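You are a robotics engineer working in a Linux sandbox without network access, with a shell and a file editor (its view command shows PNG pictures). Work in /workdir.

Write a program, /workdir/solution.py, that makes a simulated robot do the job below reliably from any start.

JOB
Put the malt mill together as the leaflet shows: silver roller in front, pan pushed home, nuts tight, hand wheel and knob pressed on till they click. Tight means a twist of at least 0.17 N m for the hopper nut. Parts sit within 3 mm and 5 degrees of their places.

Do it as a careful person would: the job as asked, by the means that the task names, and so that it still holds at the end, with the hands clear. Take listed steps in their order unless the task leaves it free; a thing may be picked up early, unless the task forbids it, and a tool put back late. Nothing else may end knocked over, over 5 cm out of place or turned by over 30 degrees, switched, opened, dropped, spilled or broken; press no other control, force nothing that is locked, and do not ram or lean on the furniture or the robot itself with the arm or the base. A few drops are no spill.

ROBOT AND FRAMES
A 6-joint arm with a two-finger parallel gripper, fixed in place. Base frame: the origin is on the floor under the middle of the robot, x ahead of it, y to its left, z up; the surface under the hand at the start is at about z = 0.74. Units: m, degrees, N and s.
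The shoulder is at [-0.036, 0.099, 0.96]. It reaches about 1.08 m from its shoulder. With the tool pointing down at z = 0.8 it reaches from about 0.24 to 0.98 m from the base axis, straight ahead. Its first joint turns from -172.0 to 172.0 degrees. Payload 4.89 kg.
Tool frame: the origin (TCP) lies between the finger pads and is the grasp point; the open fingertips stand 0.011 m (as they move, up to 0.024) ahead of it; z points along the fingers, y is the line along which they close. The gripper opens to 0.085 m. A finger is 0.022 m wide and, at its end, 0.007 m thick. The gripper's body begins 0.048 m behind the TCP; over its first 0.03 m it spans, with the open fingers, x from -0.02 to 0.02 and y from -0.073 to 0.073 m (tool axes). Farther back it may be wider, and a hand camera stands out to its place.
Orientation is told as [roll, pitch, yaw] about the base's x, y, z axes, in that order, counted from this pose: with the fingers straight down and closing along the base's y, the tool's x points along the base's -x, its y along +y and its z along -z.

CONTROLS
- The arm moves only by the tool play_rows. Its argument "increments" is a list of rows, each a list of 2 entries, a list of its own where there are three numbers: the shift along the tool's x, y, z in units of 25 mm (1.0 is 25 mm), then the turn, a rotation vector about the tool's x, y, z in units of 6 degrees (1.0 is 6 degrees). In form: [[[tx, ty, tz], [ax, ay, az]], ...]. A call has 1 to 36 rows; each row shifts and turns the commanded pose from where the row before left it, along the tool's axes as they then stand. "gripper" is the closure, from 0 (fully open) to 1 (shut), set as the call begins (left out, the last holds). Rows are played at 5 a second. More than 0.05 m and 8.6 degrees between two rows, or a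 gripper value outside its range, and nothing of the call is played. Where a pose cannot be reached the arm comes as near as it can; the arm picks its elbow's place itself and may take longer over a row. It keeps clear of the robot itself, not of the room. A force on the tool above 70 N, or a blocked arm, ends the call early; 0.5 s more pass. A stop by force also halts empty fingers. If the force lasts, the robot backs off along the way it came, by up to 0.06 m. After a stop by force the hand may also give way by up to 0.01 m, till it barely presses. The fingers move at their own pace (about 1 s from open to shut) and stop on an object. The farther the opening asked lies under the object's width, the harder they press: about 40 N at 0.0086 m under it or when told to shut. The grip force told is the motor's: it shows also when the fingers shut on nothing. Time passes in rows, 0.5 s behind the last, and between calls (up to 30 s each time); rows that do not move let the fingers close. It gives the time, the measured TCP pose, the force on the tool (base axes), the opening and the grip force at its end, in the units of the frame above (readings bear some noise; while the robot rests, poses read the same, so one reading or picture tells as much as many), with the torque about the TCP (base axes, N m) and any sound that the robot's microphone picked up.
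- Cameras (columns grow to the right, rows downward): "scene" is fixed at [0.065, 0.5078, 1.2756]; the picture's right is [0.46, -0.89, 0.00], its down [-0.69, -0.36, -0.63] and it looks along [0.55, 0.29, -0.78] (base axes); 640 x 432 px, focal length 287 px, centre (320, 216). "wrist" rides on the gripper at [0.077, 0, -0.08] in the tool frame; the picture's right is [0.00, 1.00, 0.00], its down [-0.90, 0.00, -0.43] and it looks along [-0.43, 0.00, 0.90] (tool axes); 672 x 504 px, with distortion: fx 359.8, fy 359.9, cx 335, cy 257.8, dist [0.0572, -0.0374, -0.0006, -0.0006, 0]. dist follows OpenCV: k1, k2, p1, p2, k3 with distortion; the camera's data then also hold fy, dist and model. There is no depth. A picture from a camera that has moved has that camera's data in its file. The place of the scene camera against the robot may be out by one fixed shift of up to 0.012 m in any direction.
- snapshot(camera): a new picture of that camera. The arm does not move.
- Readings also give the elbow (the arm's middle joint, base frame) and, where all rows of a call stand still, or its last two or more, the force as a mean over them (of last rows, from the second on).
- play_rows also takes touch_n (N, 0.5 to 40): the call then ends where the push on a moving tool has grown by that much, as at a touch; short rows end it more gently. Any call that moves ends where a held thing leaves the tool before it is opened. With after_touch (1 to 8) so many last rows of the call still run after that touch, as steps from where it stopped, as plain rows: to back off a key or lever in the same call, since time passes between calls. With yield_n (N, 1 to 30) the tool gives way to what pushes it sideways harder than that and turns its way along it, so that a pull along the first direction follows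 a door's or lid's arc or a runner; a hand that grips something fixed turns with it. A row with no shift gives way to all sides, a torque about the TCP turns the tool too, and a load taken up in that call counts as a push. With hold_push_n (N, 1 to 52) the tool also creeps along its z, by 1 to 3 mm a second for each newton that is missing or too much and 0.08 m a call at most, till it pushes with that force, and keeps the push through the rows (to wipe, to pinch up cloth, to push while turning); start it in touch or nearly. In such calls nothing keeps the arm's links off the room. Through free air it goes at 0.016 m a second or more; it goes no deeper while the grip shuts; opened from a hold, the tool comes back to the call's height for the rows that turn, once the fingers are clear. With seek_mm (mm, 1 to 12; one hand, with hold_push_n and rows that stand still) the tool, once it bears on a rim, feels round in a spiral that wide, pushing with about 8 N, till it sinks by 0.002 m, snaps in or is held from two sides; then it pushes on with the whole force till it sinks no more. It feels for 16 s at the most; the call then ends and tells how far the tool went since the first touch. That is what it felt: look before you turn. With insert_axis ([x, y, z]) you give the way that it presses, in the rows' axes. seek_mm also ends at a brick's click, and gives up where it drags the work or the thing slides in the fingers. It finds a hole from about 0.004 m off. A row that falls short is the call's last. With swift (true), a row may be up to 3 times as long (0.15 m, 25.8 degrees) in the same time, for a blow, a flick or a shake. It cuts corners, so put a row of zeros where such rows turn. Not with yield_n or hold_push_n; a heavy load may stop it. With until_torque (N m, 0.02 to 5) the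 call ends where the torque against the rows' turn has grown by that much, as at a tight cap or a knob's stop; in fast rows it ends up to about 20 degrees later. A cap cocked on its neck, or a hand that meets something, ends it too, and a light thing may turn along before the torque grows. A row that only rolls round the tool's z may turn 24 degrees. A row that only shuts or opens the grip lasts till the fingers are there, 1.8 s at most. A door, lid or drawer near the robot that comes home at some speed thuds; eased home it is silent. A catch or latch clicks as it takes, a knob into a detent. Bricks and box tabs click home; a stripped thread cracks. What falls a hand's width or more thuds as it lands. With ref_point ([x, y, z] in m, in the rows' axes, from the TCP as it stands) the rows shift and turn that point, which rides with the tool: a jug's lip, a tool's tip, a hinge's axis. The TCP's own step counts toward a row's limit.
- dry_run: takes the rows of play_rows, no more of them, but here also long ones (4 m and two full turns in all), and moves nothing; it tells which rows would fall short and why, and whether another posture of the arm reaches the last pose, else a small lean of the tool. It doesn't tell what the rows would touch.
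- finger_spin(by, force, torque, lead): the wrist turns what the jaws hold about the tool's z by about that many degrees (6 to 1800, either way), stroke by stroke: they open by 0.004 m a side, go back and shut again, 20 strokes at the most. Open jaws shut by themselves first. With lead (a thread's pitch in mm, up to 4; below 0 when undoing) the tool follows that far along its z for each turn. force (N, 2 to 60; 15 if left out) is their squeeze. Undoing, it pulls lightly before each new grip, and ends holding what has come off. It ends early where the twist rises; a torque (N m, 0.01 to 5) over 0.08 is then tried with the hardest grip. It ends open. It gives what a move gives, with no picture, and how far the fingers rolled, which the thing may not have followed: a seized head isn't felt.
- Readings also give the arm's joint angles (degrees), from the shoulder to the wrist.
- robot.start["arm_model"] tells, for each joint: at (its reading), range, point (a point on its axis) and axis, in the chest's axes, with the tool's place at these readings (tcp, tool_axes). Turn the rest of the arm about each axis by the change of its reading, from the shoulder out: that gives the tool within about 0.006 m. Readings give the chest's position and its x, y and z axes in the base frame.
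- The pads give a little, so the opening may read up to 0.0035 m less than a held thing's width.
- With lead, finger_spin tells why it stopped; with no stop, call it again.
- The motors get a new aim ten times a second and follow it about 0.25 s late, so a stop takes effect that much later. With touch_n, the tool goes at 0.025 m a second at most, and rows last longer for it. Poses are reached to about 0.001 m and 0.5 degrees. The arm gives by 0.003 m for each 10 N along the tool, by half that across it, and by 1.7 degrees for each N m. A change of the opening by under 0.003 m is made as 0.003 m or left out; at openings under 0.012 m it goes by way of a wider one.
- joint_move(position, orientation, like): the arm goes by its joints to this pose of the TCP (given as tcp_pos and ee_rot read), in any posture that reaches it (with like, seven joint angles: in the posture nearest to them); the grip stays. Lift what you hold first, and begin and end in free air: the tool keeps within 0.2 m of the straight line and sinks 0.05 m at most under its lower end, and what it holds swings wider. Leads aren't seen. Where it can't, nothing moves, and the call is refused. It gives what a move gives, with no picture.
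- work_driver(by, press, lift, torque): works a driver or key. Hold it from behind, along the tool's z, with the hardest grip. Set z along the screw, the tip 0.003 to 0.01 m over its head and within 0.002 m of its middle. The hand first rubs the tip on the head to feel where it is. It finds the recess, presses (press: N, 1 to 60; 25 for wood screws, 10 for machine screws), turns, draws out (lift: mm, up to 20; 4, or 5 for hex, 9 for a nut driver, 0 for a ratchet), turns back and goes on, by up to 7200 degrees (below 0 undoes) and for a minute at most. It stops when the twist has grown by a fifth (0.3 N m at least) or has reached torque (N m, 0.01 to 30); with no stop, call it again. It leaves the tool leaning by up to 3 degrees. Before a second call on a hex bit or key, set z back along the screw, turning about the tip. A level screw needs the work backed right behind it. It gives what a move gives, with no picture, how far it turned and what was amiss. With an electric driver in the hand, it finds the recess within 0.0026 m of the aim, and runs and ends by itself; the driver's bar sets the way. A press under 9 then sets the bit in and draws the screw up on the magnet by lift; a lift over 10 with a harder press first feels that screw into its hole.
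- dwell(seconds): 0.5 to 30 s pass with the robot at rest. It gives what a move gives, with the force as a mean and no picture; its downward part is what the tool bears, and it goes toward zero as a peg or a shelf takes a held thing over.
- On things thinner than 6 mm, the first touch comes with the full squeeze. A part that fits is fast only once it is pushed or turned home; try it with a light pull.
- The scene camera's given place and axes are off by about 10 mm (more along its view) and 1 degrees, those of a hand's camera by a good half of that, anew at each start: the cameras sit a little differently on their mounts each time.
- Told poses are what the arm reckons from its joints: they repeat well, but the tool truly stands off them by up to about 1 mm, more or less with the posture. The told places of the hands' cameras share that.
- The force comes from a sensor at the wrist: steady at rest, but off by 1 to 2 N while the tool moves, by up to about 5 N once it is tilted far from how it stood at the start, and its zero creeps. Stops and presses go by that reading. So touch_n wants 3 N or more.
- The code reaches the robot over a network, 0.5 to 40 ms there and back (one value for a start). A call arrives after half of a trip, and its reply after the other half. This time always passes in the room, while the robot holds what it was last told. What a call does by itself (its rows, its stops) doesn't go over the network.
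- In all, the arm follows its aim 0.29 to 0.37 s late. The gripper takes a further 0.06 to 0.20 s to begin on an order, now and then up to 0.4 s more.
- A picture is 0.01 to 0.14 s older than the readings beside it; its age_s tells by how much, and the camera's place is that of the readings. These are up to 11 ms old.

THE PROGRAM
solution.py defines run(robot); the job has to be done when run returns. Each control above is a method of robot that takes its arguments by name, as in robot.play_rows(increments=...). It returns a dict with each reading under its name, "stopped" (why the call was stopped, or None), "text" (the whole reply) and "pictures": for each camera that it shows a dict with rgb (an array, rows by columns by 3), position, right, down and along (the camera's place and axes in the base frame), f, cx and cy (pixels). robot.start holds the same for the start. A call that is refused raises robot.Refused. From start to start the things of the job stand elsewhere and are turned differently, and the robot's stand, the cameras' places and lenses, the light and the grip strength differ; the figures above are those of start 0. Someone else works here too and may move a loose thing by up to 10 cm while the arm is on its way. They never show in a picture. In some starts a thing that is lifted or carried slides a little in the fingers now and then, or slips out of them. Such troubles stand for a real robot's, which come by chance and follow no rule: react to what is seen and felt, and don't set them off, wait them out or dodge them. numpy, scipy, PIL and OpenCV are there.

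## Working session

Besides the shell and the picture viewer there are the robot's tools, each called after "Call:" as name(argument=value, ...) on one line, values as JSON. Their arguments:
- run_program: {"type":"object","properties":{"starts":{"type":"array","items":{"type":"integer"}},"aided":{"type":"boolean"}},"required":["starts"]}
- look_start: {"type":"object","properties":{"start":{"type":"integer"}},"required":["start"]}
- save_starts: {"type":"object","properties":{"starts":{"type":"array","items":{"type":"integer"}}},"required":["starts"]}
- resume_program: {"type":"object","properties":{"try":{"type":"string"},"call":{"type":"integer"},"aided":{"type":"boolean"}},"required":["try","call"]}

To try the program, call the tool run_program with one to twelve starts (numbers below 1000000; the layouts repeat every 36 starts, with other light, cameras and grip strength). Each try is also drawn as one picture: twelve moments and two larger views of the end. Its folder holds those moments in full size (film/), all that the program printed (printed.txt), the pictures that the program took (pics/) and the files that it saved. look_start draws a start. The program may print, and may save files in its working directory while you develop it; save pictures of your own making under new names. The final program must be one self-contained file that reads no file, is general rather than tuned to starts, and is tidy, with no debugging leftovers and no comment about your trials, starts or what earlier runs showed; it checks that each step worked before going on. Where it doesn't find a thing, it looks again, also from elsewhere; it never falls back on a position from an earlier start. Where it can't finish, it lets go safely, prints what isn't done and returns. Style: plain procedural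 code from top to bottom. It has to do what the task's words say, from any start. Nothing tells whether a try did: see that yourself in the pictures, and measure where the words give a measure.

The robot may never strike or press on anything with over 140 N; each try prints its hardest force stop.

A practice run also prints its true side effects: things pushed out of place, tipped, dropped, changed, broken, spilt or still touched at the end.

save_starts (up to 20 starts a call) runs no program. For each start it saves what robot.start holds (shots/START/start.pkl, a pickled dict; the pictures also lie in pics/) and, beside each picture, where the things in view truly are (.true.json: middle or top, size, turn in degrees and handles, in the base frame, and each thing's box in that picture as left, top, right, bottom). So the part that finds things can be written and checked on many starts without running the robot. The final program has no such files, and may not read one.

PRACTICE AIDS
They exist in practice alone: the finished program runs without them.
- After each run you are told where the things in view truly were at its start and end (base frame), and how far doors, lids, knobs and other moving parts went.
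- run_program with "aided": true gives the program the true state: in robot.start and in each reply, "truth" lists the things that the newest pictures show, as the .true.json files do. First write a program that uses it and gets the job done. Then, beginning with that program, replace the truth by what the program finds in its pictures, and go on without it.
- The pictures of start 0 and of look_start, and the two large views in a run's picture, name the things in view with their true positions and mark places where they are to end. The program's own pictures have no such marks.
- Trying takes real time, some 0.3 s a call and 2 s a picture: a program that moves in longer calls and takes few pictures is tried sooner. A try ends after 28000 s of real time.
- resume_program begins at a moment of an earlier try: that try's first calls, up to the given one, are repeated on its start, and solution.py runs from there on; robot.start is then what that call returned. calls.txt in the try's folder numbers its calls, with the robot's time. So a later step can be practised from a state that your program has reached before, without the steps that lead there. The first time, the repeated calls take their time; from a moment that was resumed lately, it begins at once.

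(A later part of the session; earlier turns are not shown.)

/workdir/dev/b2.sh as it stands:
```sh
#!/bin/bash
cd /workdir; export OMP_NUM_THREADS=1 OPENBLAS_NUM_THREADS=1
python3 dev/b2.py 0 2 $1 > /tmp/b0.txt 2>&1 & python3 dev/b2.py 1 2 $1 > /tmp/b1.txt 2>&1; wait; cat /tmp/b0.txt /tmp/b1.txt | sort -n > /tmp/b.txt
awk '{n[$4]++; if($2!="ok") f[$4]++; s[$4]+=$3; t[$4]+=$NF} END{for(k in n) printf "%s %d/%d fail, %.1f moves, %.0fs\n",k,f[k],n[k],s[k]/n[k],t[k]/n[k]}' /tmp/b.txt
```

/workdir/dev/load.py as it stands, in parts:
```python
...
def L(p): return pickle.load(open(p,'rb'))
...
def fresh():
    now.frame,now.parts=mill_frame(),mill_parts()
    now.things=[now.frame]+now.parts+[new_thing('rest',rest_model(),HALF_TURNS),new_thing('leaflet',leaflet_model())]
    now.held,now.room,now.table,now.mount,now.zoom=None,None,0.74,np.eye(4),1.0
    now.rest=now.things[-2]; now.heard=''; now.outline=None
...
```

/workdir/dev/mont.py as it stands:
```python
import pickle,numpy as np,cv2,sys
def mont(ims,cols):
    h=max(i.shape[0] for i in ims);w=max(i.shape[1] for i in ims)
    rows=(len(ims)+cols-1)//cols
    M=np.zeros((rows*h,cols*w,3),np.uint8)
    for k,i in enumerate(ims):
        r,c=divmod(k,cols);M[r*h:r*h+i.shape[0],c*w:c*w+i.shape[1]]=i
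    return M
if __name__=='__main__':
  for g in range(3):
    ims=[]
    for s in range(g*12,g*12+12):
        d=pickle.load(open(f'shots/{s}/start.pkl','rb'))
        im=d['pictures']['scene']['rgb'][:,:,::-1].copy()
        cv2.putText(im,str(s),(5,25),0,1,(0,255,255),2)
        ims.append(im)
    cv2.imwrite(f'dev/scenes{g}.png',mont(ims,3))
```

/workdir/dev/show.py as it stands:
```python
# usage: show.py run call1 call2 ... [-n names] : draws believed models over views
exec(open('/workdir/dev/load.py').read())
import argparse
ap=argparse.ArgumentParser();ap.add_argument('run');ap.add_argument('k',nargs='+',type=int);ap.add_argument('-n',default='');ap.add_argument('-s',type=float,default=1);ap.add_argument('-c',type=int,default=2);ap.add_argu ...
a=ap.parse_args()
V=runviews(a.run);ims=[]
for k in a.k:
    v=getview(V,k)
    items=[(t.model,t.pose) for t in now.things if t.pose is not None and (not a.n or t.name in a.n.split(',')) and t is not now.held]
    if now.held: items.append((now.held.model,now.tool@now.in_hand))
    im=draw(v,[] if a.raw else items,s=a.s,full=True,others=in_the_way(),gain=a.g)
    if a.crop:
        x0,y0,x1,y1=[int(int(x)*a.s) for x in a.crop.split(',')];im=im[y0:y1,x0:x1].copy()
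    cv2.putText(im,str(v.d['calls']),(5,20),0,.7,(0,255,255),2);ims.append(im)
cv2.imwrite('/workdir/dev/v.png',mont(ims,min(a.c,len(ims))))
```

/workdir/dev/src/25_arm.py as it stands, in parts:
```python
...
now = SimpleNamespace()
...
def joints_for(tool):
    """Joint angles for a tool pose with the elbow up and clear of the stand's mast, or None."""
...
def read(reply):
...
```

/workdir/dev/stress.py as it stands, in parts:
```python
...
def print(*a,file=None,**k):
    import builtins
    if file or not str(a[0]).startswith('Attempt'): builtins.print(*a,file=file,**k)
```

Call:
run_program(starts=[100,101,102,103,104,105,106,107,108,109,110,111])

```text
start 100: the program ran to its end; ended at 1169 s after 582 calls; force stops 0; side effects: mm keeper1 on the floor; picture: runs/032_start100/film.png
truly, at the start (base frame, m): mill frame middle [0.325, 0.61, 0.808], turned 37.0 degrees; grist pan middle [0.168, 0.681, 0.761], turned -55.0 degrees; drive roller middle [0.563, 0.424, 0.762], turned -135.0 degrees; idle roller middle [0.604, 0.499, 0.762], turned -135.0 degrees; bearing keeper middle [0.449, 0.518, 0.755], turned 82.0 degrees; bearing keeper middle [0.398, 0.398, 0.755], turned 178.0 degrees; malt hopper middle [0.281, 0.822, 0.777], turned -104.0 degrees; finger guard middle [0.045, 0.701, 0.751], turned -53.0 degrees; hopper lid middle [-0.036, 0.806, 0.753], turned 57.0 degrees; hopper nut middle [0.209, 0.517, 0.752], turned 116.0 degrees; hopper nut middle [0.248, 0.479, 0.752], turned 109.0 degrees; hand wheel middle [0.549, 0.29, 0.76], turned -60.0 degrees; roller knob middle [0.132, 0.741, 0.753], turned 43.0 degrees; roller rest middle [0.584, 0.462, 0.745], turned -44.0 degrees
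truly, at the end (base frame, m): mill frame middle [0.324, 0.61, 0.808], turned -23.0 degrees; grist pan middle [0.318, 0.596, 0.773], turned -23.0 degrees; drive roller middle [0.329, 0.59, 0.825], turned 67.0 degrees; idle roller middle [0.32, 0.629, 0.825], turned -113.0 degrees; bearing keeper middle [0.449, 0.518, 0.755], turned 82.0 degrees; malt hopper middle [0.281, 0.822, 0.777], turned -104.0 degrees; finger guard middle [0.045, 0.701, 0.751], turned -53.0 degrees; hopper lid middle [-0.036, 0.806, 0.753], turned 57.0 degrees; hopper nut middle [0.209, 0.517, 0.752], turned 116.0 degrees; hopper nut middle [0.248, 0.479, 0.752], turned 109.0 degrees; roller knob middle [0.132, 0.741, 0.753], turned 43.0 degrees
Stopped: no attempt with the keeper worked.
Not fitted: keeper, keeper, hopper, nut, nut, guard, lid, knob, hand wheel.

start 101: the program ran to its end; ended at 3063 s after 1191 calls; force stops 0; side effects: mm nut0 on the floor; mm nut1 on the floor; mm idler was dropped, not set down; mm keeper1 was dropped, not set down; mm keeper0 was dropped, not set down; picture: runs/032_start101/film.png
truly, at the start (base frame, m): mill frame middle [0.466, 0.555, 0.808], turned 138.0 degrees; grist pan middle [0.257, 0.619, 0.761], turned 11.0 degrees; drive roller middle [0.667, 0.291, 0.762], turned -146.0 degrees; idle roller middle [0.722, 0.355, 0.762], turned -146.0 degrees; bearing keeper middle [0.608, 0.059, 0.755], turned -134.0 degrees; bearing keeper middle [0.428, 0.271, 0.755], turned -72.0 degrees; malt hopper middle [0.418, 0.783, 0.777], turned 71.0 degrees; finger guard middle [0.302, 0.904, 0.751], turned -148.0 degrees; hopper lid middle [0.063, 0.705, 0.753], turned -42.0 degrees; hopper nut middle [0.36, 0.45, 0.752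], turned 73.0 degrees; hopper nut middle [0.443, 0.377, 0.752], turned 113.0 degrees; hand wheel middle [0.586, 0.194, 0.76], turned 127.0 degrees; roller knob middle [0.147, 0.779, 0.753], turned -57.0 degrees
truly, at the end (base frame, m): mill frame middle [0.466, 0.555, 0.808], turned -36.0 degrees; grist pan middle [0.456, 0.542, 0.773], turned -36.0 degrees; drive roller middle [0.466, 0.535, 0.825], turned 54.0 degrees; idle roller middle [0.466, 0.576, 0.825], turned -126.0 degrees; bearing keeper middle [0.518, 0.518, 0.846], turned 144.0 degrees; bearing keeper middle [0.415, 0.593, 0.846], turned 144.0 degrees; malt hopper middle [0.466, 0.555, 0.898], turned 144.0 degrees; finger guard middle [0.302, 0.904, 0.751], turned -148.0 degrees; hopper lid middle [0.063, 0.705, 0.753], turned -42.0 degrees; hopper nut middle [0.273, 0.277, 0.012], turned -67.0 degrees; hand wheel middle [0.586, 0.194, 0.76], turned 127.0 degrees; roller knob middle [0.147, 0.779, 0.753], turned -57.0 degrees
Stopped: no attempt with the nut worked.
Not fitted: nut, nut, guard, lid, knob, hand wheel.

start 102: the program ran to its end; ended at 0 s after 0 calls; force stops 0; side effects: none; picture: runs/032_start102/film.png
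truly, at the start (base frame, m): mill frame middle [0.405, -0.606, 0.808], turned -156.0 degrees; grist pan middle [0.416, -0.362, 0.761], turned -135.0 degrees; drive roller middle [0.208, -0.818, 0.762], turned 147.0 degrees; idle roller middle [0.29, -0.843, 0.762], turned 147.0 degrees; bearing keeper middle [0.101, -0.648, 0.755], turned 34.0 degrees; bearing keeper middle [0.26, -0.694, 0.755], turned -128.0 degrees; malt hopper middle [0.678, -0.636, 0.777], turned 99.0 degrees; finger guard middle [0.538, -0.455, 0.751], turned -164.0 degrees; hopper lid middle [0.592, -0.212, 0.753], turned 95.0 degrees; hopper nut middle [0.281, -0.418, 0.752], turned 62.0 degrees; hopper nut middle [0.227, -0.465, 0.752], turned -73.0 degrees; hand wheel middle [0.035, -0.731, 0.76], turned 38.0 degrees; roller knob middle [0.676, -0.28, 0.753], turned 12.0 degrees
truly, at the end (base frame, m): mill frame middle [0.405, -0.606, 0.808], turned -156.0 degrees; grist pan middle [0.416, -0.362, 0.761], turned -135.0 degrees; drive roller middle [0.208, -0.818, 0.762], turned 147.0 degrees; idle roller middle [0.29, -0.843, 0.762], turned 147.0 degrees; bearing keeper middle [0.101, -0.648, 0.755], turned 34.0 degrees; bearing keeper middle [0.26, -0.694, 0.755], turned -128.0 degrees; malt hopper middle [0.678, -0.636, 0.777], turned 99.0 degrees; finger guard middle [0.538, -0.455, 0.751], turned -164.0 degrees; hopper lid middle [0.592, -0.212, 0.753], turned 95.0 degrees; hopper nut middle [0.281, -0.418, 0.752], turned 62.0 degrees; hopper nut middle [0.227, -0.465, 0.752], turned -73.0 degrees; hand wheel middle [0.035, -0.731, 0.76], turned 38.0 degrees; roller knob middle [0.676, -0.28, 0.753], turned 12.0 degrees
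Stopped: the table is not in view.
Not fitted: pan, black roller, silver roller, keeper, keeper, hopper, nut, nut, guard, lid, knob, hand wheel.
The hand stays where it is: no clear way for the arm.

start 103: the program ran to its end; ended at 1427 s after 682 calls; force stops 0; side effects: none; picture: runs/032_start103/film.png
truly, at the start (base frame, m): mill frame middle [0.504, 0.512, 0.808], turned -133.0 degrees; grist pan middle [0.287, 0.563, 0.761], turned -1.0 degrees; drive roller middle [0.703, 0.333, 0.762], turned -156.0 degrees; idle roller middle [0.768, 0.388, 0.762], turned -156.0 degrees; bearing keeper middle [0.426, 0.32, 0.755], turned -159.0 degrees; bearing keeper middle [0.565, 0.39, 0.755], turned -13.0 degrees; malt hopper middle [0.392, 0.765, 0.777], turned 6.0 degrees; finger guard middle [0.262, 0.885, 0.751], turned 30.0 degrees; hopper lid middle [0.193, 0.653, 0.753], turned 159.0 degrees; hopper nut middle [0.402, 0.611, 0.752], turned 125.0 degrees; hopper nut middle [0.35, 0.467, 0.752], turned 136.0 degrees; hand wheel middle [0.596, 0.249, 0.76], turned -18.0 degrees; roller knob middle [0.18, 0.805, 0.753], turned 116.0 degrees; roller rest middle [0.735, 0.361, 0.745], turned -66.0 degrees
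truly, at the end (base frame, m): mill frame middle [0.485, 0.511, 0.808], turned -40.0 degrees; grist pan middle [0.475, 0.5, 0.773], turned -39.0 degrees; drive roller middle [0.483, 0.492, 0.825], turned 51.0 degrees; idle roller middle [0.488, 0.53, 0.825], turned -130.0 degrees; bearing keeper middle [0.436, 0.552, 0.846], turned 141.0 degrees; bearing keeper middle [0.534, 0.472, 0.846], turned -39.0 degrees; malt hopper middle [0.485, 0.511, 0.898], turned -39.0 degrees; hopper lid middle [0.485, 0.511, 0.942], turned 141.0 degrees; hopper nut middle [0.436, 0.552, 0.877], turned 63.0 degrees; hopper nut middle [0.535, 0.471, 0.877], turned -55.0 degrees; hand wheel middle [0.556, 0.433, 0.825], turned 51.0 degrees; roller knob middle [0.421, 0.586, 0.825], turned 50.0 degrees
The mill is assembled.

start 104: the program ran to its end; ended at 322 s after 143 calls; force stops 0; side effects: none; picture: runs/032_start104/film.png
truly, at the start (base frame, m): mill frame middle [0.603, 0.59, 0.808], turned -52.0 degrees; grist pan middle [0.323, 0.591, 0.761], turned -166.0 degrees; drive roller middle [0.752, 0.357, 0.762], turned -116.0 degrees; idle roller middle [0.766, 0.441, 0.762], turned -116.0 degrees; bearing keeper middle [0.46, 0.546, 0.755], turned -49.0 degrees; bearing keeper middle [0.735, 0.226, 0.755], turned -21.0 degrees; malt hopper middle [0.476, 0.907, 0.777], turned -148.0 degrees; finger guard middle [0.466, 0.698, 0.751], turned -145.0 degrees; hopper lid middle [0.236, 0.872, 0.753], turned -109.0 degrees; hopper nut middle [0.395, 0.663, 0.752], turned 113.0 degrees; hopper nut middle [0.557, 0.454, 0.752], turned -111.0 degrees; hand wheel middle [0.618, 0.242, 0.76], turned -114.0 degrees; roller knob middle [0.348, 0.729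, 0.753], turned 137.0 degrees; roller rest middle [0.759, 0.399, 0.745], turned -25.0 degrees
truly, at the end (base frame, m): mill frame middle [0.583, 0.581, 0.819], turned -43.0 degrees; grist pan middle [0.323, 0.591, 0.761], turned -166.0 degrees; drive roller middle [0.752, 0.357, 0.762], turned -116.0 degrees; idle roller middle [0.766, 0.441, 0.762], turned -116.0 degrees; bearing keeper middle [0.459, 0.545, 0.759], turned -42.0 degrees; bearing keeper middle [0.735, 0.226, 0.755], turned -21.0 degrees; malt hopper middle [0.476, 0.907, 0.777], turned -148.0 degrees; finger guard middle [0.466, 0.698, 0.751], turned -145.0 degrees; hopper lid middle [0.236, 0.872, 0.753], turned -109.0 degrees; hopper nut middle [0.395, 0.663, 0.752], turned 113.0 degrees; hopper nut middle [0.557, 0.454, 0.752], turned -111.0 degrees; hand wheel middle [0.618, 0.242, 0.76], turned -114.0 degrees; roller knob middle [0.348, 0.729, 0.753], turned 137.0 degrees
Stopped: no attempt with the frame worked.
Not fitted: pan, black roller, silver roller, keeper, keeper, hopper, nut, nut, guard, lid, knob, hand wheel.

start 105: the program ran to its end; ended at 972 s after 330 calls; force stops 0; side effects: none; picture: runs/032_start105/film.png
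truly, at the start (base frame, m): mill frame middle [0.549, 0.483, 0.808], turned -7.0 degrees; grist pan middle [0.305, 0.519, 0.761], turned -39.0 degrees; drive roller middle [0.72, 0.305, 0.762], turned -135.0 degrees; idle roller middle [0.761, 0.379, 0.762], turned -135.0 degrees; bearing keeper middle [0.592, 0.318, 0.755], turned 136.0 degrees; bearing keeper middle [0.473, 0.293, 0.755], turned -163.0 degrees; malt hopper middle [0.445, 0.67, 0.777], turned 20.0 degrees; finger guard middle [0.199, 0.625, 0.751], turned 46.0 degrees; hopper lid middle [0.12, 0.766, 0.753], turned 63.0 degrees; hopper nut middle [0.366, 0.42, 0.752], turned 59.0 degrees; hopper nut middle [0.433, 0.387, 0.752], turned 144.0 degrees; hand wheel middle [0.722, 0.161, 0.76], turned 37.0 degrees; roller knob middle [0.279, 0.718, 0.753], turned 150.0 degrees; roller rest middle [0.741, 0.342, 0.745], turned -44.0 degrees
truly, at the end (base frame, m): mill frame middle [0.549, 0.484, 0.808], turned -45.0 degrees; grist pan middle [0.537, 0.474, 0.773], turned -45.0 degrees; drive roller middle [0.568, 0.272, 0.756], turned -136.0 degrees; idle roller middle [0.553, 0.503, 0.825], turned -135.0 degrees; bearing keeper middle [0.592, 0.318, 0.755], turned 135.0 degrees; bearing keeper middle [0.473, 0.293, 0.755], turned -163.0 degrees; malt hopper middle [0.445, 0.67, 0.777], turned 20.0 degrees; finger guard middle [0.199, 0.625, 0.751], turned 46.0 degrees; hopper lid middle [0.12, 0.766, 0.753], turned 63.0 degrees; hopper nut middle [0.366, 0.42, 0.752], turned 59.0 degrees; hopper nut middle [0.433, 0.387, 0.752], turned 144.0 degrees; hand wheel middle [0.722, 0.161, 0.76], turned 37.0 degrees; roller knob middle [0.279, 0.718, 0.753], turned 150.0 degrees
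Stopped: no attempt with the silver roller worked.
Not fitted: silver roller, keeper, keeper, hopper, nut, nut, guard, lid, knob, hand wheel.

start 106: the program ran to its end; ended at 1800 s after 839 calls; force stops 1, the hardest at 70 N; side effects: none; picture: runs/032_start106/film.png
truly, at the start (base frame, m): mill frame middle [0.557, 0.623, 0.808], turned -8.0 degrees; grist pan middle [0.329, 0.59, 0.761], turned -44.0 degrees; drive roller middle [0.772, 0.412, 0.762], turned -150.0 degrees; idle roller middle [0.832, 0.472, 0.762], turned -150.0 degrees; bearing keeper middle [0.492, 0.303, 0.755], turned -123.0 degrees; bearing keeper middle [0.628, 0.404, 0.755], turned 171.0 degrees; malt hopper middle [0.447, 0.82, 0.777], turned -40.0 degrees; finger guard middle [0.38, 0.722, 0.751], turned 80.0 degrees; hopper lid middle [0.168, 0.9, 0.753], turned 94.0 degrees; hopper nut middle [0.431, 0.455, 0.752], turned -165.0 degrees; hopper nut middle [0.459, 0.388, 0.752], turned 111.0 degrees; hand wheel middle [0.643, 0.285, 0.76], turned 150.0 degrees; roller knob middle [0.208, 0.675, 0.753], turned -31.0 degrees
truly, at the end (base frame, m): mill frame middle [0.534, 0.582, 0.808], turned -25.0 degrees; grist pan middle [0.528, 0.568, 0.773], turned -25.0 degrees; drive roller middle [0.536, 0.563, 0.825], turned 64.0 degrees; idle roller middle [0.531, 0.601, 0.825], turned 64.0 degrees; bearing keeper middle [0.591, 0.555, 0.846], turned -25.0 degrees; bearing keeper middle [0.476, 0.61, 0.846], turned 155.0 degrees; malt hopper middle [0.534, 0.582, 0.898], turned -25.0 degrees; hopper lid middle [0.534, 0.582, 0.942], turned -25.0 degrees; hopper nut middle [0.476, 0.609, 0.877], turned 94.0 degrees; hopper nut middle [0.592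, 0.554, 0.877], turned 8.0 degrees; hand wheel middle [0.621, 0.522, 0.825], turned -116.0 degrees; roller knob middle [0.453, 0.639, 0.825], turned -116.0 degrees
The mill is assembled.

start 107: the program ran to its end; ended at 1633 s after 790 calls; force stops 0; side effects: mm hopper was dropped, not set down; mm drive was dropped, not set down; mm idler was dropped, not set down; mm wheel was dropped, not set down; picture: runs/032_start107/film.png
truly, at the start (base frame, m): mill frame middle [0.493, 0.631, 0.808], turned -54.0 degrees; grist pan middle [0.244, 0.587, 0.761], turned -31.0 degrees; drive roller middle [0.632, 0.384, 0.762], turned -128.0 degrees; idle roller middle [0.664, 0.463, 0.762], turned -128.0 degrees; bearing keeper middle [0.485, 0.445, 0.755], turned -61.0 degrees; bearing keeper middle [0.414, 0.357, 0.755], turned 167.0 degrees; malt hopper middle [0.308, 0.801, 0.777], turned 178.0 degrees; finger guard middle [0.058, 0.844, 0.751], turned 115.0 degrees; hopper lid middle [0.114, 0.703, 0.753], turned 35.0 degrees; hopper nut middle [0.413, 0.487, 0.752], turned 118.0 degrees; hopper nut middle [0.316, 0.447, 0.752], turned -25.0 degrees; hand wheel middle [0.56, 0.275, 0.76], turned 100.0 degrees; roller knob middle [0.22, 0.699, 0.753], turned -76.0 degrees; roller rest middle [0.648, 0.423, 0.745], turned -38.0 degrees
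truly, at the end (base frame, m): mill frame middle [0.432, 0.611, 0.808], turned -31.0 degrees; grist pan middle [0.425, 0.598, 0.773], turned -31.0 degrees; drive roller middle [0.433, 0.591, 0.825], turned -122.0 degrees; idle roller middle [0.432, 0.63, 0.825], turned 59.0 degrees; bearing keeper middle [0.488, 0.577, 0.846], turned -32.0 degrees; bearing keeper middle [0.379, 0.644, 0.846], turned 148.0 degrees; malt hopper middle [0.433, 0.611, 0.898], turned 148.0 degrees; hopper lid middle [0.434, 0.611, 0.942], turned -32.0 degrees; hopper nut middle [0.378, 0.644, 0.877], turned 18.0 degrees; hopper nut middle [0.487, 0.578, 0.877], turned 49.0 degrees; hand wheel middle [0.512, 0.542, 0.825], turned -122.0 degrees; roller knob middle [0.358, 0.675, 0.825], turned -121.0 degrees; roller rest middle [0.648, 0.423, 0.745], turned -38.0 degrees
The mill is assembled.

start 108: the program ran to its end; ended at 2661 s after 1211 calls; force stops 0; side effects: none; picture: runs/032_start108/film.png
truly, at the start (base frame, m): mill frame middle [0.434, 0.632, 0.808], turned 132.0 degrees; grist pan middle [0.172, 0.571, 0.761], turned -66.0 degrees; drive roller middle [0.59, 0.418, 0.762], turned -161.0 degrees; idle roller middle [0.661, 0.466, 0.762], turned -161.0 degrees; bearing keeper middle [0.409, 0.417, 0.755], turned -35.0 degrees; bearing keeper middle [0.45, 0.372, 0.755], turned 142.0 degrees; malt hopper middle [0.312, 0.882, 0.777], turned -107.0 degrees; finger guard middle [0.085, 0.678, 0.751], turned 65.0 degrees; hopper lid middle [0.029, 0.952, 0.753], turned -166.0 degrees; hopper nut middle [0.244, 0.493, 0.752], turned 148.0 degrees; hopper nut middle [0.314, 0.597, 0.752], turned -80.0 degrees; hand wheel middle [0.494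, 0.232, 0.76], turned 112.0 degrees; roller knob middle [0.167, 0.801, 0.753], turned -26.0 degrees
truly, at the end (base frame, m): mill frame middle [0.455, 0.572, 0.808], turned -34.0 degrees; grist pan middle [0.446, 0.56, 0.773], turned -34.0 degrees; drive roller middle [0.454, 0.553, 0.825], turned 56.0 degrees; idle roller middle [0.455, 0.592, 0.825], turned 56.0 degrees; bearing keeper middle [0.402, 0.608, 0.846], turned 146.0 degrees; bearing keeper middle [0.507, 0.536, 0.846], turned 145.0 degrees; malt hopper middle [0.455, 0.572, 0.898], turned 145.0 degrees; hopper lid middle [0.455, 0.573, 0.942], turned 146.0 degrees; hopper nut middle [0.507, 0.536, 0.877], turned -151.0 degrees; hopper nut middle [0.402, 0.608, 0.877], turned -160.0 degrees; hand wheel middle [0.531, 0.5, 0.825], turned 57.0 degrees; roller knob middle [0.384, 0.641, 0.825], turned 56.0 degrees; roller rest middle [0.626, 0.442, 0.745], turned -71.0 degrees
The mill is assembled.

start 109: the program ran to its end; ended at 2116 s after 1021 calls; force stops 0; side effects: mm pan was dropped, not set down; mm keeper1 was dropped, not set down; mm drive was dropped, not set down; picture: runs/032_start109/film.png
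truly, at the start (base frame, m): mill frame middle [0.508, 0.567, 0.808], turned 134.0 degrees; grist pan middle [0.257, 0.656, 0.761], turned -42.0 degrees; drive roller middle [0.615, 0.36, 0.762], turned -146.0 degrees; idle roller middle [0.67, 0.425, 0.762], turned -146.0 degrees; bearing keeper middle [0.378, 0.482, 0.755], turned -26.0 degrees; bearing keeper middle [0.642, 0.208, 0.755], turned 123.0 degrees; malt hopper middle [0.533, 0.814, 0.777], turned -169.0 degrees; finger guard middle [0.15, 0.715, 0.751], turned 98.0 degrees; hopper lid middle [0.102, 0.886, 0.753], turned 139.0 degrees; hopper nut middle [0.392, 0.616, 0.752], turned 149.0 degrees; hopper nut middle [0.44, 0.441, 0.752], turned -70.0 degrees; hand wheel middle [0.546, 0.281, 0.76], turned -146.0 degrees; roller knob middle [0.316, 0.786, 0.753], turned -116.0 degrees
truly, at the end (base frame, m): mill frame middle [0.528, 0.567, 0.808], turned -40.0 degrees; grist pan middle [0.518, 0.556, 0.773], turned -40.0 degrees; drive roller middle [0.526, 0.547, 0.825], turned -130.0 degrees; idle roller middle [0.531, 0.586, 0.825], turned -130.0 degrees; bearing keeper middle [0.48, 0.609, 0.846], turned -40.0 degrees; bearing keeper middle [0.576, 0.526, 0.846], turned 140.0 degrees; malt hopper middle [0.529, 0.567, 0.898], turned 140.0 degrees; hopper lid middle [0.53, 0.568, 0.942], turned 140.0 degrees; hopper nut middle [0.48, 0.608, 0.877], turned -153.0 degrees; hopper nut middle [0.577, 0.525, 0.877], turned -1.0 degrees; hand wheel middle [0.597, 0.487, 0.825], turned 51.0 degrees; roller knob middle [0.465, 0.642, 0.825], turned 50.0 degrees; roller rest middle [0.643, 0.393, 0.745], turned -56.0 degrees
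The mill is assembled.

start 110: the program ran to its end; ended at 3371 s after 1493 calls; force stops 0; side effects: none; picture: runs/032_start110/film.png
truly, at the start (base frame, m): mill frame middle [0.494, 0.644, 0.808], turned 33.0 degrees; grist pan middle [0.262, 0.676, 0.761], turned -164.0 degrees; drive roller middle [0.663, 0.386, 0.762], turned -108.0 degrees; idle roller middle [0.667, 0.471, 0.762], turned -108.0 degrees; bearing keeper middle [0.457, 0.303, 0.755], turned 131.0 degrees; bearing keeper middle [0.522, 0.472, 0.755], turned -2.0 degrees; malt hopper middle [0.365, 0.878, 0.777], turned -154.0 degrees; finger guard middle [0.053, 0.741, 0.751], turned 170.0 degrees; hopper lid middle [0.088, 0.957, 0.753], turned -53.0 degrees; hopper nut middle [0.285, 0.543, 0.752], turned 163.0 degrees; hopper nut middle [0.397, 0.454, 0.752], turned 73.0 degrees; hand wheel middle [0.559, 0.302, 0.76], turned 133.0 degrees; roller knob middle [0.102, 0.814, 0.753], turned 73.0 degrees; roller rest middle [0.665, 0.429, 0.745], turned -18.0 degrees
truly, at the end (base frame, m): mill frame middle [0.433, 0.604, 0.808], turned -32.0 degrees; grist pan middle [0.425, 0.592, 0.773], turned -32.0 degrees; drive roller middle [0.434, 0.585, 0.825], turned 58.0 degrees; idle roller middle [0.433, 0.624, 0.825], turned -122.0 degrees; bearing keeper middle [0.489, 0.57, 0.846], turned 148.0 degrees; bearing keeper middle [0.379, 0.639, 0.846], turned 148.0 degrees; malt hopper middle [0.433, 0.604, 0.898], turned -32.0 degrees; hopper lid middle [0.434, 0.603, 0.942], turned -32.0 degrees; hopper nut middle [0.488, 0.571, 0.877], turned -94.0 degrees; hopper nut middle [0.379, 0.638, 0.877], turned -20.0 degrees; hand wheel middle [0.576,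 0.305, 0.76], turned 101.0 degrees; roller knob middle [0.36, 0.67, 0.825], turned 58.0 degrees
Stopped: no attempt with the hand wheel worked.
Not fitted: hand wheel.

start 111: the program ran to its end; ended at 656 s after 247 calls; force stops 0; side effects: none; picture: runs/032_start111/film.png
truly, at the start (base frame, m): mill frame middle [0.47, 0.543, 0.808], turned -98.0 degrees; grist pan middle [0.218, 0.564, 0.761], turned 153.0 degrees; drive roller middle [0.596, 0.328, 0.762], turned -160.0 degrees; idle roller middle [0.666, 0.377, 0.762], turned -160.0 degrees; bearing keeper middle [0.395, 0.372, 0.755], turned 49.0 degrees; bearing keeper middle [0.325, 0.348, 0.755], turned 57.0 degrees; malt hopper middle [0.3, 0.782, 0.777], turned -149.0 degrees; finger guard middle [0.091, 0.623, 0.751], turned 44.0 degrees; hopper lid middle [0.111, 0.737, 0.753], turned -65.0 degrees; hopper nut middle [0.263, 0.499, 0.752], turned 159.0 degrees; hopper nut middle [0.296, 0.45, 0.752], turned 154.0 degrees; hand wheel middle [0.45, 0.27, 0.76], turned 166.0 degrees; roller knob middle [0.196, 0.883, 0.753], turned -122.0 degrees; roller rest middle [0.631, 0.353, 0.745], turned -70.0 degrees
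truly, at the end (base frame, m): mill frame middle [0.472, 0.543, 0.808], turned -37.0 degrees; grist pan middle [0.234, 0.595, 0.767], turned 43.0 degrees; drive roller middle [0.596, 0.328, 0.762], turned -160.0 degrees; idle roller middle [0.666, 0.377, 0.762], turned -160.0 degrees; bearing keeper middle [0.395, 0.372, 0.755], turned 49.0 degrees; bearing keeper middle [0.325, 0.348, 0.755], turned 57.0 degrees; malt hopper middle [0.3, 0.782, 0.777], turned -149.0 degrees; finger guard middle [0.091, 0.623, 0.751], turned 44.0 degrees; hopper lid middle [0.111, 0.737, 0.753], turned -65.0 degrees; hopper nut middle [0.263, 0.499, 0.752], turned 159.0 degrees; hopper nut middle [0.296, 0.45, 0.752], turned 154.0 degrees; hand wheel middle [0.45, 0.27, 0.76], turned 166.0 degrees; roller knob middle [0.196, 0.883, 0.753], turned -122.0 degrees
Stopped: no attempt with the pan worked.
Not fitted: pan, black roller, silver roller, keeper, keeper, hopper, nut, nut, guard, lid, knob, hand wheel.
```

```bash
cd /workdir
cat runs/032_start102/log.txt; python3 - <<'EOF'
import pickle
d=pickle.load(open('/workdir/shots/30/start.pkl','rb'));print({k:v for k,v in d.items() if k in('tcp_pos','ee_rot','joint angles','elbow')})
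EOF
ls runs/032_start102 runs/032_start102/pics; cat runs/032_start102/pics/000_wrist.json; head -120 runs/032_start104/log.txt | grep -v ' look$' | grep -vE '^ +[0-9.]+        ' | cut -c1-170 | head -50
```

```text
   0.0 > withdraw #0 cpu 1
   0.0 END cpu 1 #0 mount [0.0, 0.0, 0.0, 0.0, 0.0, 0.0] 1.0000 0.7400
{'tcp_pos': [0.5638, -0.1764, 1.1211], 'ee_rot': [0.0, 0.0, 0.0], 'joint angles': [-33.9, 3.4, 0.0, 89.7, 93.1, 90.0, -33.9], 'elbow': [0.085, -0.0079, 1.3839]}
runs/032_start102:
film
film.png
log.txt
pics
printed.txt
solution.py
views.pkl

runs/032_start102/pics:
000_scene.json
000_scene.png
000_wrist.json
000_wrist.png
{"position": [-0.1042, -0.5573, 1.1896], "right": [0.0002, 1.0, 0.001], "down": [0.9031, -0.0006, 0.4296], "along": [0.4296, 0.0007, -0.9031], "f": 359.8, "cx": 335.0, "cy": 257.8, "fy": 359.9, "dist": [0.0572, -0.0374, -0.0006, -0.0006, 0], "model": "radial", "age_s": 0.03}  23.2       frame [(0.5, 0.84), (0.49, 0.88), (0.46, 0.88), (0.43, 0.84), (0.42, 0.84), (0.42, 0.5), (0.39, 0.59), (0.38, 0.33)]
  23.2       odd frame [0.89, 0.29]
  23.2    fit leaflet [0.3, -2.2, 0.4, 0.0, 0.0, 0.0] 0.81
  50.0       odd frame [0.89, 0.29]
  50.0    fit leaflet [-0.0, -2.7, 0.7, 0.0, -0.0, -0.0] 0.89
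  50.0       odd pan [0.87, 0.19]
  50.0    fit pan [0.2, -0.0, -0.1, 0.0, 0.0, -0.1] 0.78
  50.0       odd hand wheel [0.23, 0.26]
  50.0    fit hand wheel [0.0, -0.0, -0.1, 0.0, -0.0, -0.3] 0.86
  50.0    fit guard [0.0, 0.0, 0.0, -0.0, -0.0, 0.1] 0.93
  50.0    fit lid [1.5, 0.8, -0.0, -0.0, -0.0, 0.1] 0.52
  50.0    fit rest [0.2, 0.1, -0.6, -0.0, 0.0, -0.0] 0.65
  50.0    fit hopper [-0.4, -0.8, -0.5, -0.0, -0.0, -0.1] 0.82
  50.0       odd black roller [0.73, 0.17]
  50.0    fit black roller [0.0, 0.0, -0.0, -0.0, 0.0, 0.0] 0.87
  50.0       odd silver roller [0.84, 0.11]
  50.0    fit silver roller [0.1, -0.0, 0.1, 0.0, -0.0, 0.0] 0.81
  50.0    fit keeper [-0.0, -0.0, -0.3, 0.0, 0.0, -0.0] 0.87
  50.0    fit keeper [-0.0, 0.0, 0.0, 0.0, 0.0, -0.1] 0.91
  50.0    fit knob [0.1, -0.1, -0.1, 0.0, -0.0, 0.0] 0.86
  50.0    fit nut [0.0, -0.0, -0.1, 0.0, 0.0, -0.0] 0.85
  50.0    fit nut [0.0, 0.0, -0.1, -0.0, -0.0, 0.0] 0.82
  50.0 > face_frame frame #30 cpu 22
  50.0 > take frame #30 cpu 26
  70.8    fit frame [-0.2, -0.1, -0.2, 0.1, 0.0, 0.0] 0.90
  75.3 #34 10 {'touch_n': 8.0} F [-0.1, 0.1, 0.4] w 68.5  
  75.3    fit frame [-0.2, 0.3, 0.2, 0.1, 0.0, 0.0] 0.84
  79.3 #37 6 {'touch_n': 40.0} F [0.1, -0.2, -22.7] w 49.9  
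  79.3    tight [0.4, 0.7, -0.4, 0.1, 0.1, 0.0] 0.70
  79.3    in hand [0.4, 0.7, -0.4, 0.1, 0.1, 0.0] 0.70
  79.3 > set_down #38 cpu 26
  86.1 #40 26 {'touch_n': 12.0} F [1.3, 0.2, -18.9] w 49.9 stopped in row 9: the force on the tool changed by as much as was asked; the commanded pose now lies on the row
  88.1 #41 23 {'touch_n': 12.0} F [0.5, 0.1, -21.6] w 50.5 stopped in row 7: force on the tool chang 
  89.9 #42 22 {'touch_n': 12.0} F [0.7, 0.2, -19.1] w 50.5 stopped in row 7: force on the tool chang 
  89.9 > release #42 cpu 27
  93.9 > find_mill #44 cpu 27
 105.7 TROUBLE frame [99.0, -84.0, 244.0] the frame was not found again
 105.7 > clear_hand #53 cpu 34
 105.7 > find_mill #53 cpu 34
```

```bash
cd /workdir && python3 dev/show.py 032_start104 33 38 46 48 -c 2 -s 0.9 -n frame,keeper,nut
```

```text
(no output)
```

View /workdir/dev/v.png

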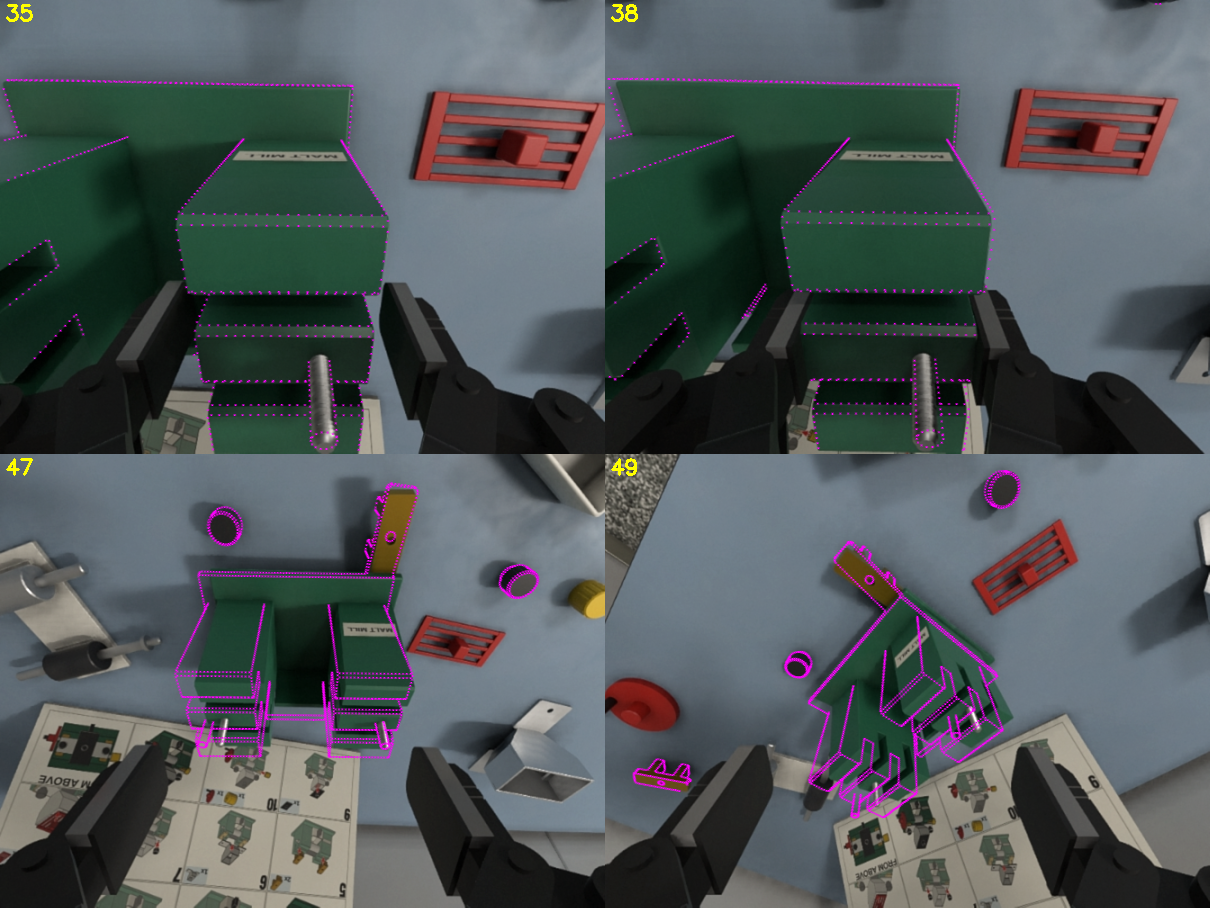

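Call:
save_starts(starts=[102,138,174,210,246,282])

```text
shots/102: start.pkl, pics/000_scene.true.json, pics/000_wrist.true.json
shots/138: start.pkl, pics/000_scene.true.json, pics/000_wrist.true.json
shots/174: start.pkl, pics/000_scene.true.json, pics/000_wrist.true.json
shots/210: start.pkl, pics/000_scene.true.json, pics/000_wrist.true.json
shots/246: start.pkl, pics/000_scene.true.json, pics/000_wrist.true.json
shots/282: start.pkl, pics/000_scene.true.json, pics/000_wrist.true.json
```

```bash
cd /workdir && cat > /tmp/d.py <<'EOF'
exec(open('/workdir/dev/load.py').read())
fresh();now.heard=''
for s in sorted(int(p.split('/')[-1]) for p in glob.glob('/workdir/shots/*')):
    d=L('/workdir/shots/%d/start.pkl'%s);read(d);j=joints_for(now.tool)
    if s>35 or j is None or s in (19,30) or abs(d['joint angles'][0])>60: print(s,d['tcp_pos'],d['ee_rot'],d['joint angles'],None if j is None else 'ok',d['pictures']['scene']['position'])
EOF
python3 /tmp/d.py; grep -h -A4 '> set_down' runs/03[012]*/log.txt | grep -E "touch_n': 12" | sed -E "s/.*#[0-9]+ ([0-9]+) .*F (\[[^]]*\]).*row ([0-9]+).*/\1 \3 \2/" | tr '\n' ';' | cut -c1-1500
```

```text
1 [0.0332, 0.4955, 1.0938] [0.0, 0.0, -0.1] [77.4, -1.5, 0.0, 98.7, 97.2, 90.0, 77.5] ok [0.4   0.508 1.431]
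2 [-0.0703, 0.5545, 1.0434] [0.1, 0.0, 0.0] [89.6, 9.8, 0.0, 94.0, 103.8, 90.0, 89.6] ok [0.218 0.504 1.43 ]
5 [-0.1031, 0.4268, 1.0234] [-0.1, 0.1, 0.1] [93.8, -5.0, 0.0, 112.5, 107.5, 89.9, 93.8] ok [0.053 0.643 1.431]
6 [0.0391, 0.4674, 1.1121] [0.0, 0.0, 0.0] [75.9, -5.7, 0.0, 99.9, 94.2, 90.0, 75.9] ok [0.221 0.5   1.43 ]
7 [-0.0223, 0.523, 1.0467] [0.0, 0.0, 0.0] [84.3, 4.3, 0.0, 99.7, 104.1, 90.0, 84.3] ok [0.22  0.501 1.43 ]
8 [0.0932, 0.4459, 1.0877] [0.0, 0.0, 0.0] [68.3, -8.4, 0.0, 105.8, 97.4, 90.0, 68.3] ok [0.392 0.643 1.432]
9 [0.0836, 0.5528, 1.023] [-0.1, 0.1, -0.2] [73.5, 8.4, 0.0, 98.6, 107.0, 89.9, 73.6] ok [0.219 0.649 1.27 ]
10 [0.0624, 0.5122, 1.1168] [0.0, 0.0, 0.0] [74.5, 0.4, 0.0, 93.4, 93.8, 90.0, 74.6] ok [0.055 0.643 1.431]
11 [0.0808, 0.5163, 1.0404] [0.1, 0.0, 0.0] [72.6, 2.7, 0.0, 102.4, 105.2, 90.0, 72.6] ok [0.397 0.644 1.431]
12 [0.1017, 0.5327, 1.0625] [0.0, 0.0, 0.0] [71.0, 4.5, 0.0, 97.2, 101.7, 90.0, 71.0] ok [0.395 0.501 1.43 ]
13 [-0.0664, 0.4692, 1.0914] [0.0, 0.0, 0.0] [89.1, -3.0, 0.0, 100.4, 97.5, 90.0, 89.1] ok [0.392 0.646 1.431]
14 [-0.0616, 0.4999, 1.0893] [0.0, 0.0, -0.1] [88.6, 1.2, 0.0, 96.7, 97.8, 90.0, 88.7] ok [0.054 0.509 1.431]
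16 [0.0245, 0.495, 1.1139] [0.0, 0.0, 0.0] [78.4, -1.7, 0.0, 96.0, 94.2, 90.0, 78.4] ok [0.397 0.644 1.43 ]
17 [0.2126, 0.6023, 1.0239] [0.0, 0.0, 0.0] [63.3, 17.5, 0.0, 87.2, 104.7, 90.0, 63.3] ok [0.4   0.648 1.43 ]
19 [0.4973, 0.2116, 1.1223] [0.0, 0.0, 0.2] [9.8, -3.3, 0.0, 96.2, 92.9, 90.0, 9.6] ok [ 0.053 -0.48   1.438]
21 [0.0647, 0.5227, 1.021] [0.0, 0.0, 0.0] [74.6, 4.4, 0.0, 103.5, 107.9, 90.0, 74.6] ok [0.398 0.648 1.43 ]
22 [0.1454, 0.5575, 1.1232] [0.0, 0.0, 0.0] [67.6, 7.6, 0.0, 84.8, 92.4, 90.0, 67.6] ok [0.394 0.646 1.431]
26 [0.0234, 0.5461, 1.029] [0.0, 0.0, 0.0] [79.6, 7.4, 0.0, 99.0, 106.4, 89.9, 79.7] ok [0.061 0.654 1.432]
27 [0.1247, 0.4832, 1.1134] [0.0, -0.1, 0.1] [66.4, -3.0, 0.0, 97.3, 94.3, 90.0, 66.3] ok [0.39  0.647 1.432]
28 [-0.0245, 0.5687, 1.1101] [0.0, 0.0, 0.0] [85.0, 9.2, 0.0, 84.8, 94.1, 90.0, 85.0] ok [0.392 0.643 1.432]
30 [0.5638, -0.1764, 1.1211] [0.0, 0.0, 0.0] [-33.9, 3.4, 0.0, 89.7, 93.1, 90.0, -33.9] ok [ 0.062 -0.647  1.433]
31 [0.0354, 0.4674, 1.0929] [0.0, 0.0, 0.0] [76.4, -5.5, 0.0, 102.5, 97.0, 90.0, 76.4] ok [0.217 0.64  1.432]
102 [-0.0274, -0.5574, 1.1101] [0.0, 0.1, -0.1] [-112.6, 7.7, 0.0, 86.5, 94.3, 90.1, -112.6] None [ 0.058 -0.645  1.431]
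138 [0.2503, -0.4007, 1.0787] [0.0, 0.0, 0.0] [-82.2, -8.7, 0.0, 107.4, 98.7, 90.0, -82.2] ok [ 0.219 -0.644  1.43 ]
174 [0.0148, -0.56, 1.0908] [0.0, 0.0, 0.0] [-108.4, 7.7, 0.0, 89.4, 97.1, 90.0, -108.4] None [ 0.224 -0.506  1.431]
210 [-0.076, -0.7711, 1.0361] [0.1, 0.0, 0.0] [-109.8, 41.2, 0.0, 49.1, 90.2, 90.1, -109.9] None [ 0.051 -0.65   1.43 ]
246 [0.2077, -0.5206, 1.1043] [0.0, 0.0, 0.0] [-88.5, 4.6, 0.0, 90.9, 95.5, 90.0, -88.5] ok [ 0.401 -0.648  1.43 ]
282 [0.4381, -0.3891, 1.0834] [0.1, 0.1, 0.0] [-60.1, 5.2, 0.0, 93.3, 98.4, 90.0, -60.1] ok [ 0.062 -0.501  1.272]
26 24 [-0.4, -0.1, -20.5];6 5 [-0.7, 0.4, -20.9]; 994.9 #521 8 {'touch_n': 12.0} F [-0.6, -0.4, -0.9] w 18.0  ;26 26 [0.1, -1.0, -20.3];6 5 [0.5, -0.9, -19.9];26 26 [-1.2, 0.4, -19.0];6 5 [-1.2, 0.5, -18.8];26 24 [-0.1, 1.4, -19.3];7 6 [-0.1, 1.3, -19.6];7 6 [-1.4, 0.0, -19.6];26 25 [0.9, -0.5, -21.5];6 5 [-0.4, 0.2, -20.7];26 25 [0.7, 2.4, -20.7];6 5 [0.9, -0.2, -20.1];26 24 [0.6, -1.3, -20.6];6 5 [-0.8, -0.5, -19.7];26 25 [0.2, -0.6, -18.7];6 5 [-1.0, 0.4, -19.6];26 24 [0.0, -1.3, -20.4];6 6 [0.0, -1.1, -20.2];26 24 [-0.6, 0.6, -20.9];6 5 [-0.1, 0.2, -20.4]; 820.4 #389 7 {'touch_n': 12.0} F [0.8, 0.7, -2.0] w 14.9  ;8 6 [-0.5, -1.6, 0.5];26 25 [0.3, -0.9, -20.4];6 5 [0.4, -1.3, -20.1];26 24 [0.6, -1.3, -19.6];7 6 [0.7, -1.2, -19.5];26 25 [0.3, -0.2, -20.1];6 6 [0.7, 0.0, -21.6];26 25 [0.3, -0.1, -20.3];7 5 [-0.1, 0.1, -19.6];26 25 [-1.0, 0.5, -19.6];6 5 [-1.3, -0.1, -18.8];26 9 [-0.4, 0.7, -18.7];23 6 [1.0, 0.1, -19.2]; 381.6 #183 7 {'touch_n': 12.0} F [0.0, 2.0, -0.3] w 11.5  ;26 25 [0.2, 1.3, -19.9];6 5 [1.3, 0.2, -21.4];26 25 [0.4, -0.8, -20.3];6 5 [0.0, -0.9, -20.9]; 436.6 #215 7 {'touch_n': 12.0} F [-0.1, -2.5, 0.9] w 11.5  ; 637.3 #314 8 {'touch_n': 12.0} F [-1.1, -1.5, -0.3] w 44.5  ;26 25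 [0.5, -0.6, -20.7];6 5 [0.6, -0.8, -21.3]; 556.7 #278 7 {'touch_n': 12.0} F [0.4, -0.7, -0.5] w 15.1  ;26 25 [0.4, -1.8, -20.6];6 5 [0.0, -1.1, -21.6];26 24 [-0.5, 0.2, -21.3];6 5 [0.2, 1.1, -21.1];26 25 [0.7, -0.1, -21.4];7 6 [0.1, 0.6, -21.7];26 9 [1.3, 0.2, -18.9];23 7 [0.5, 0.1
```

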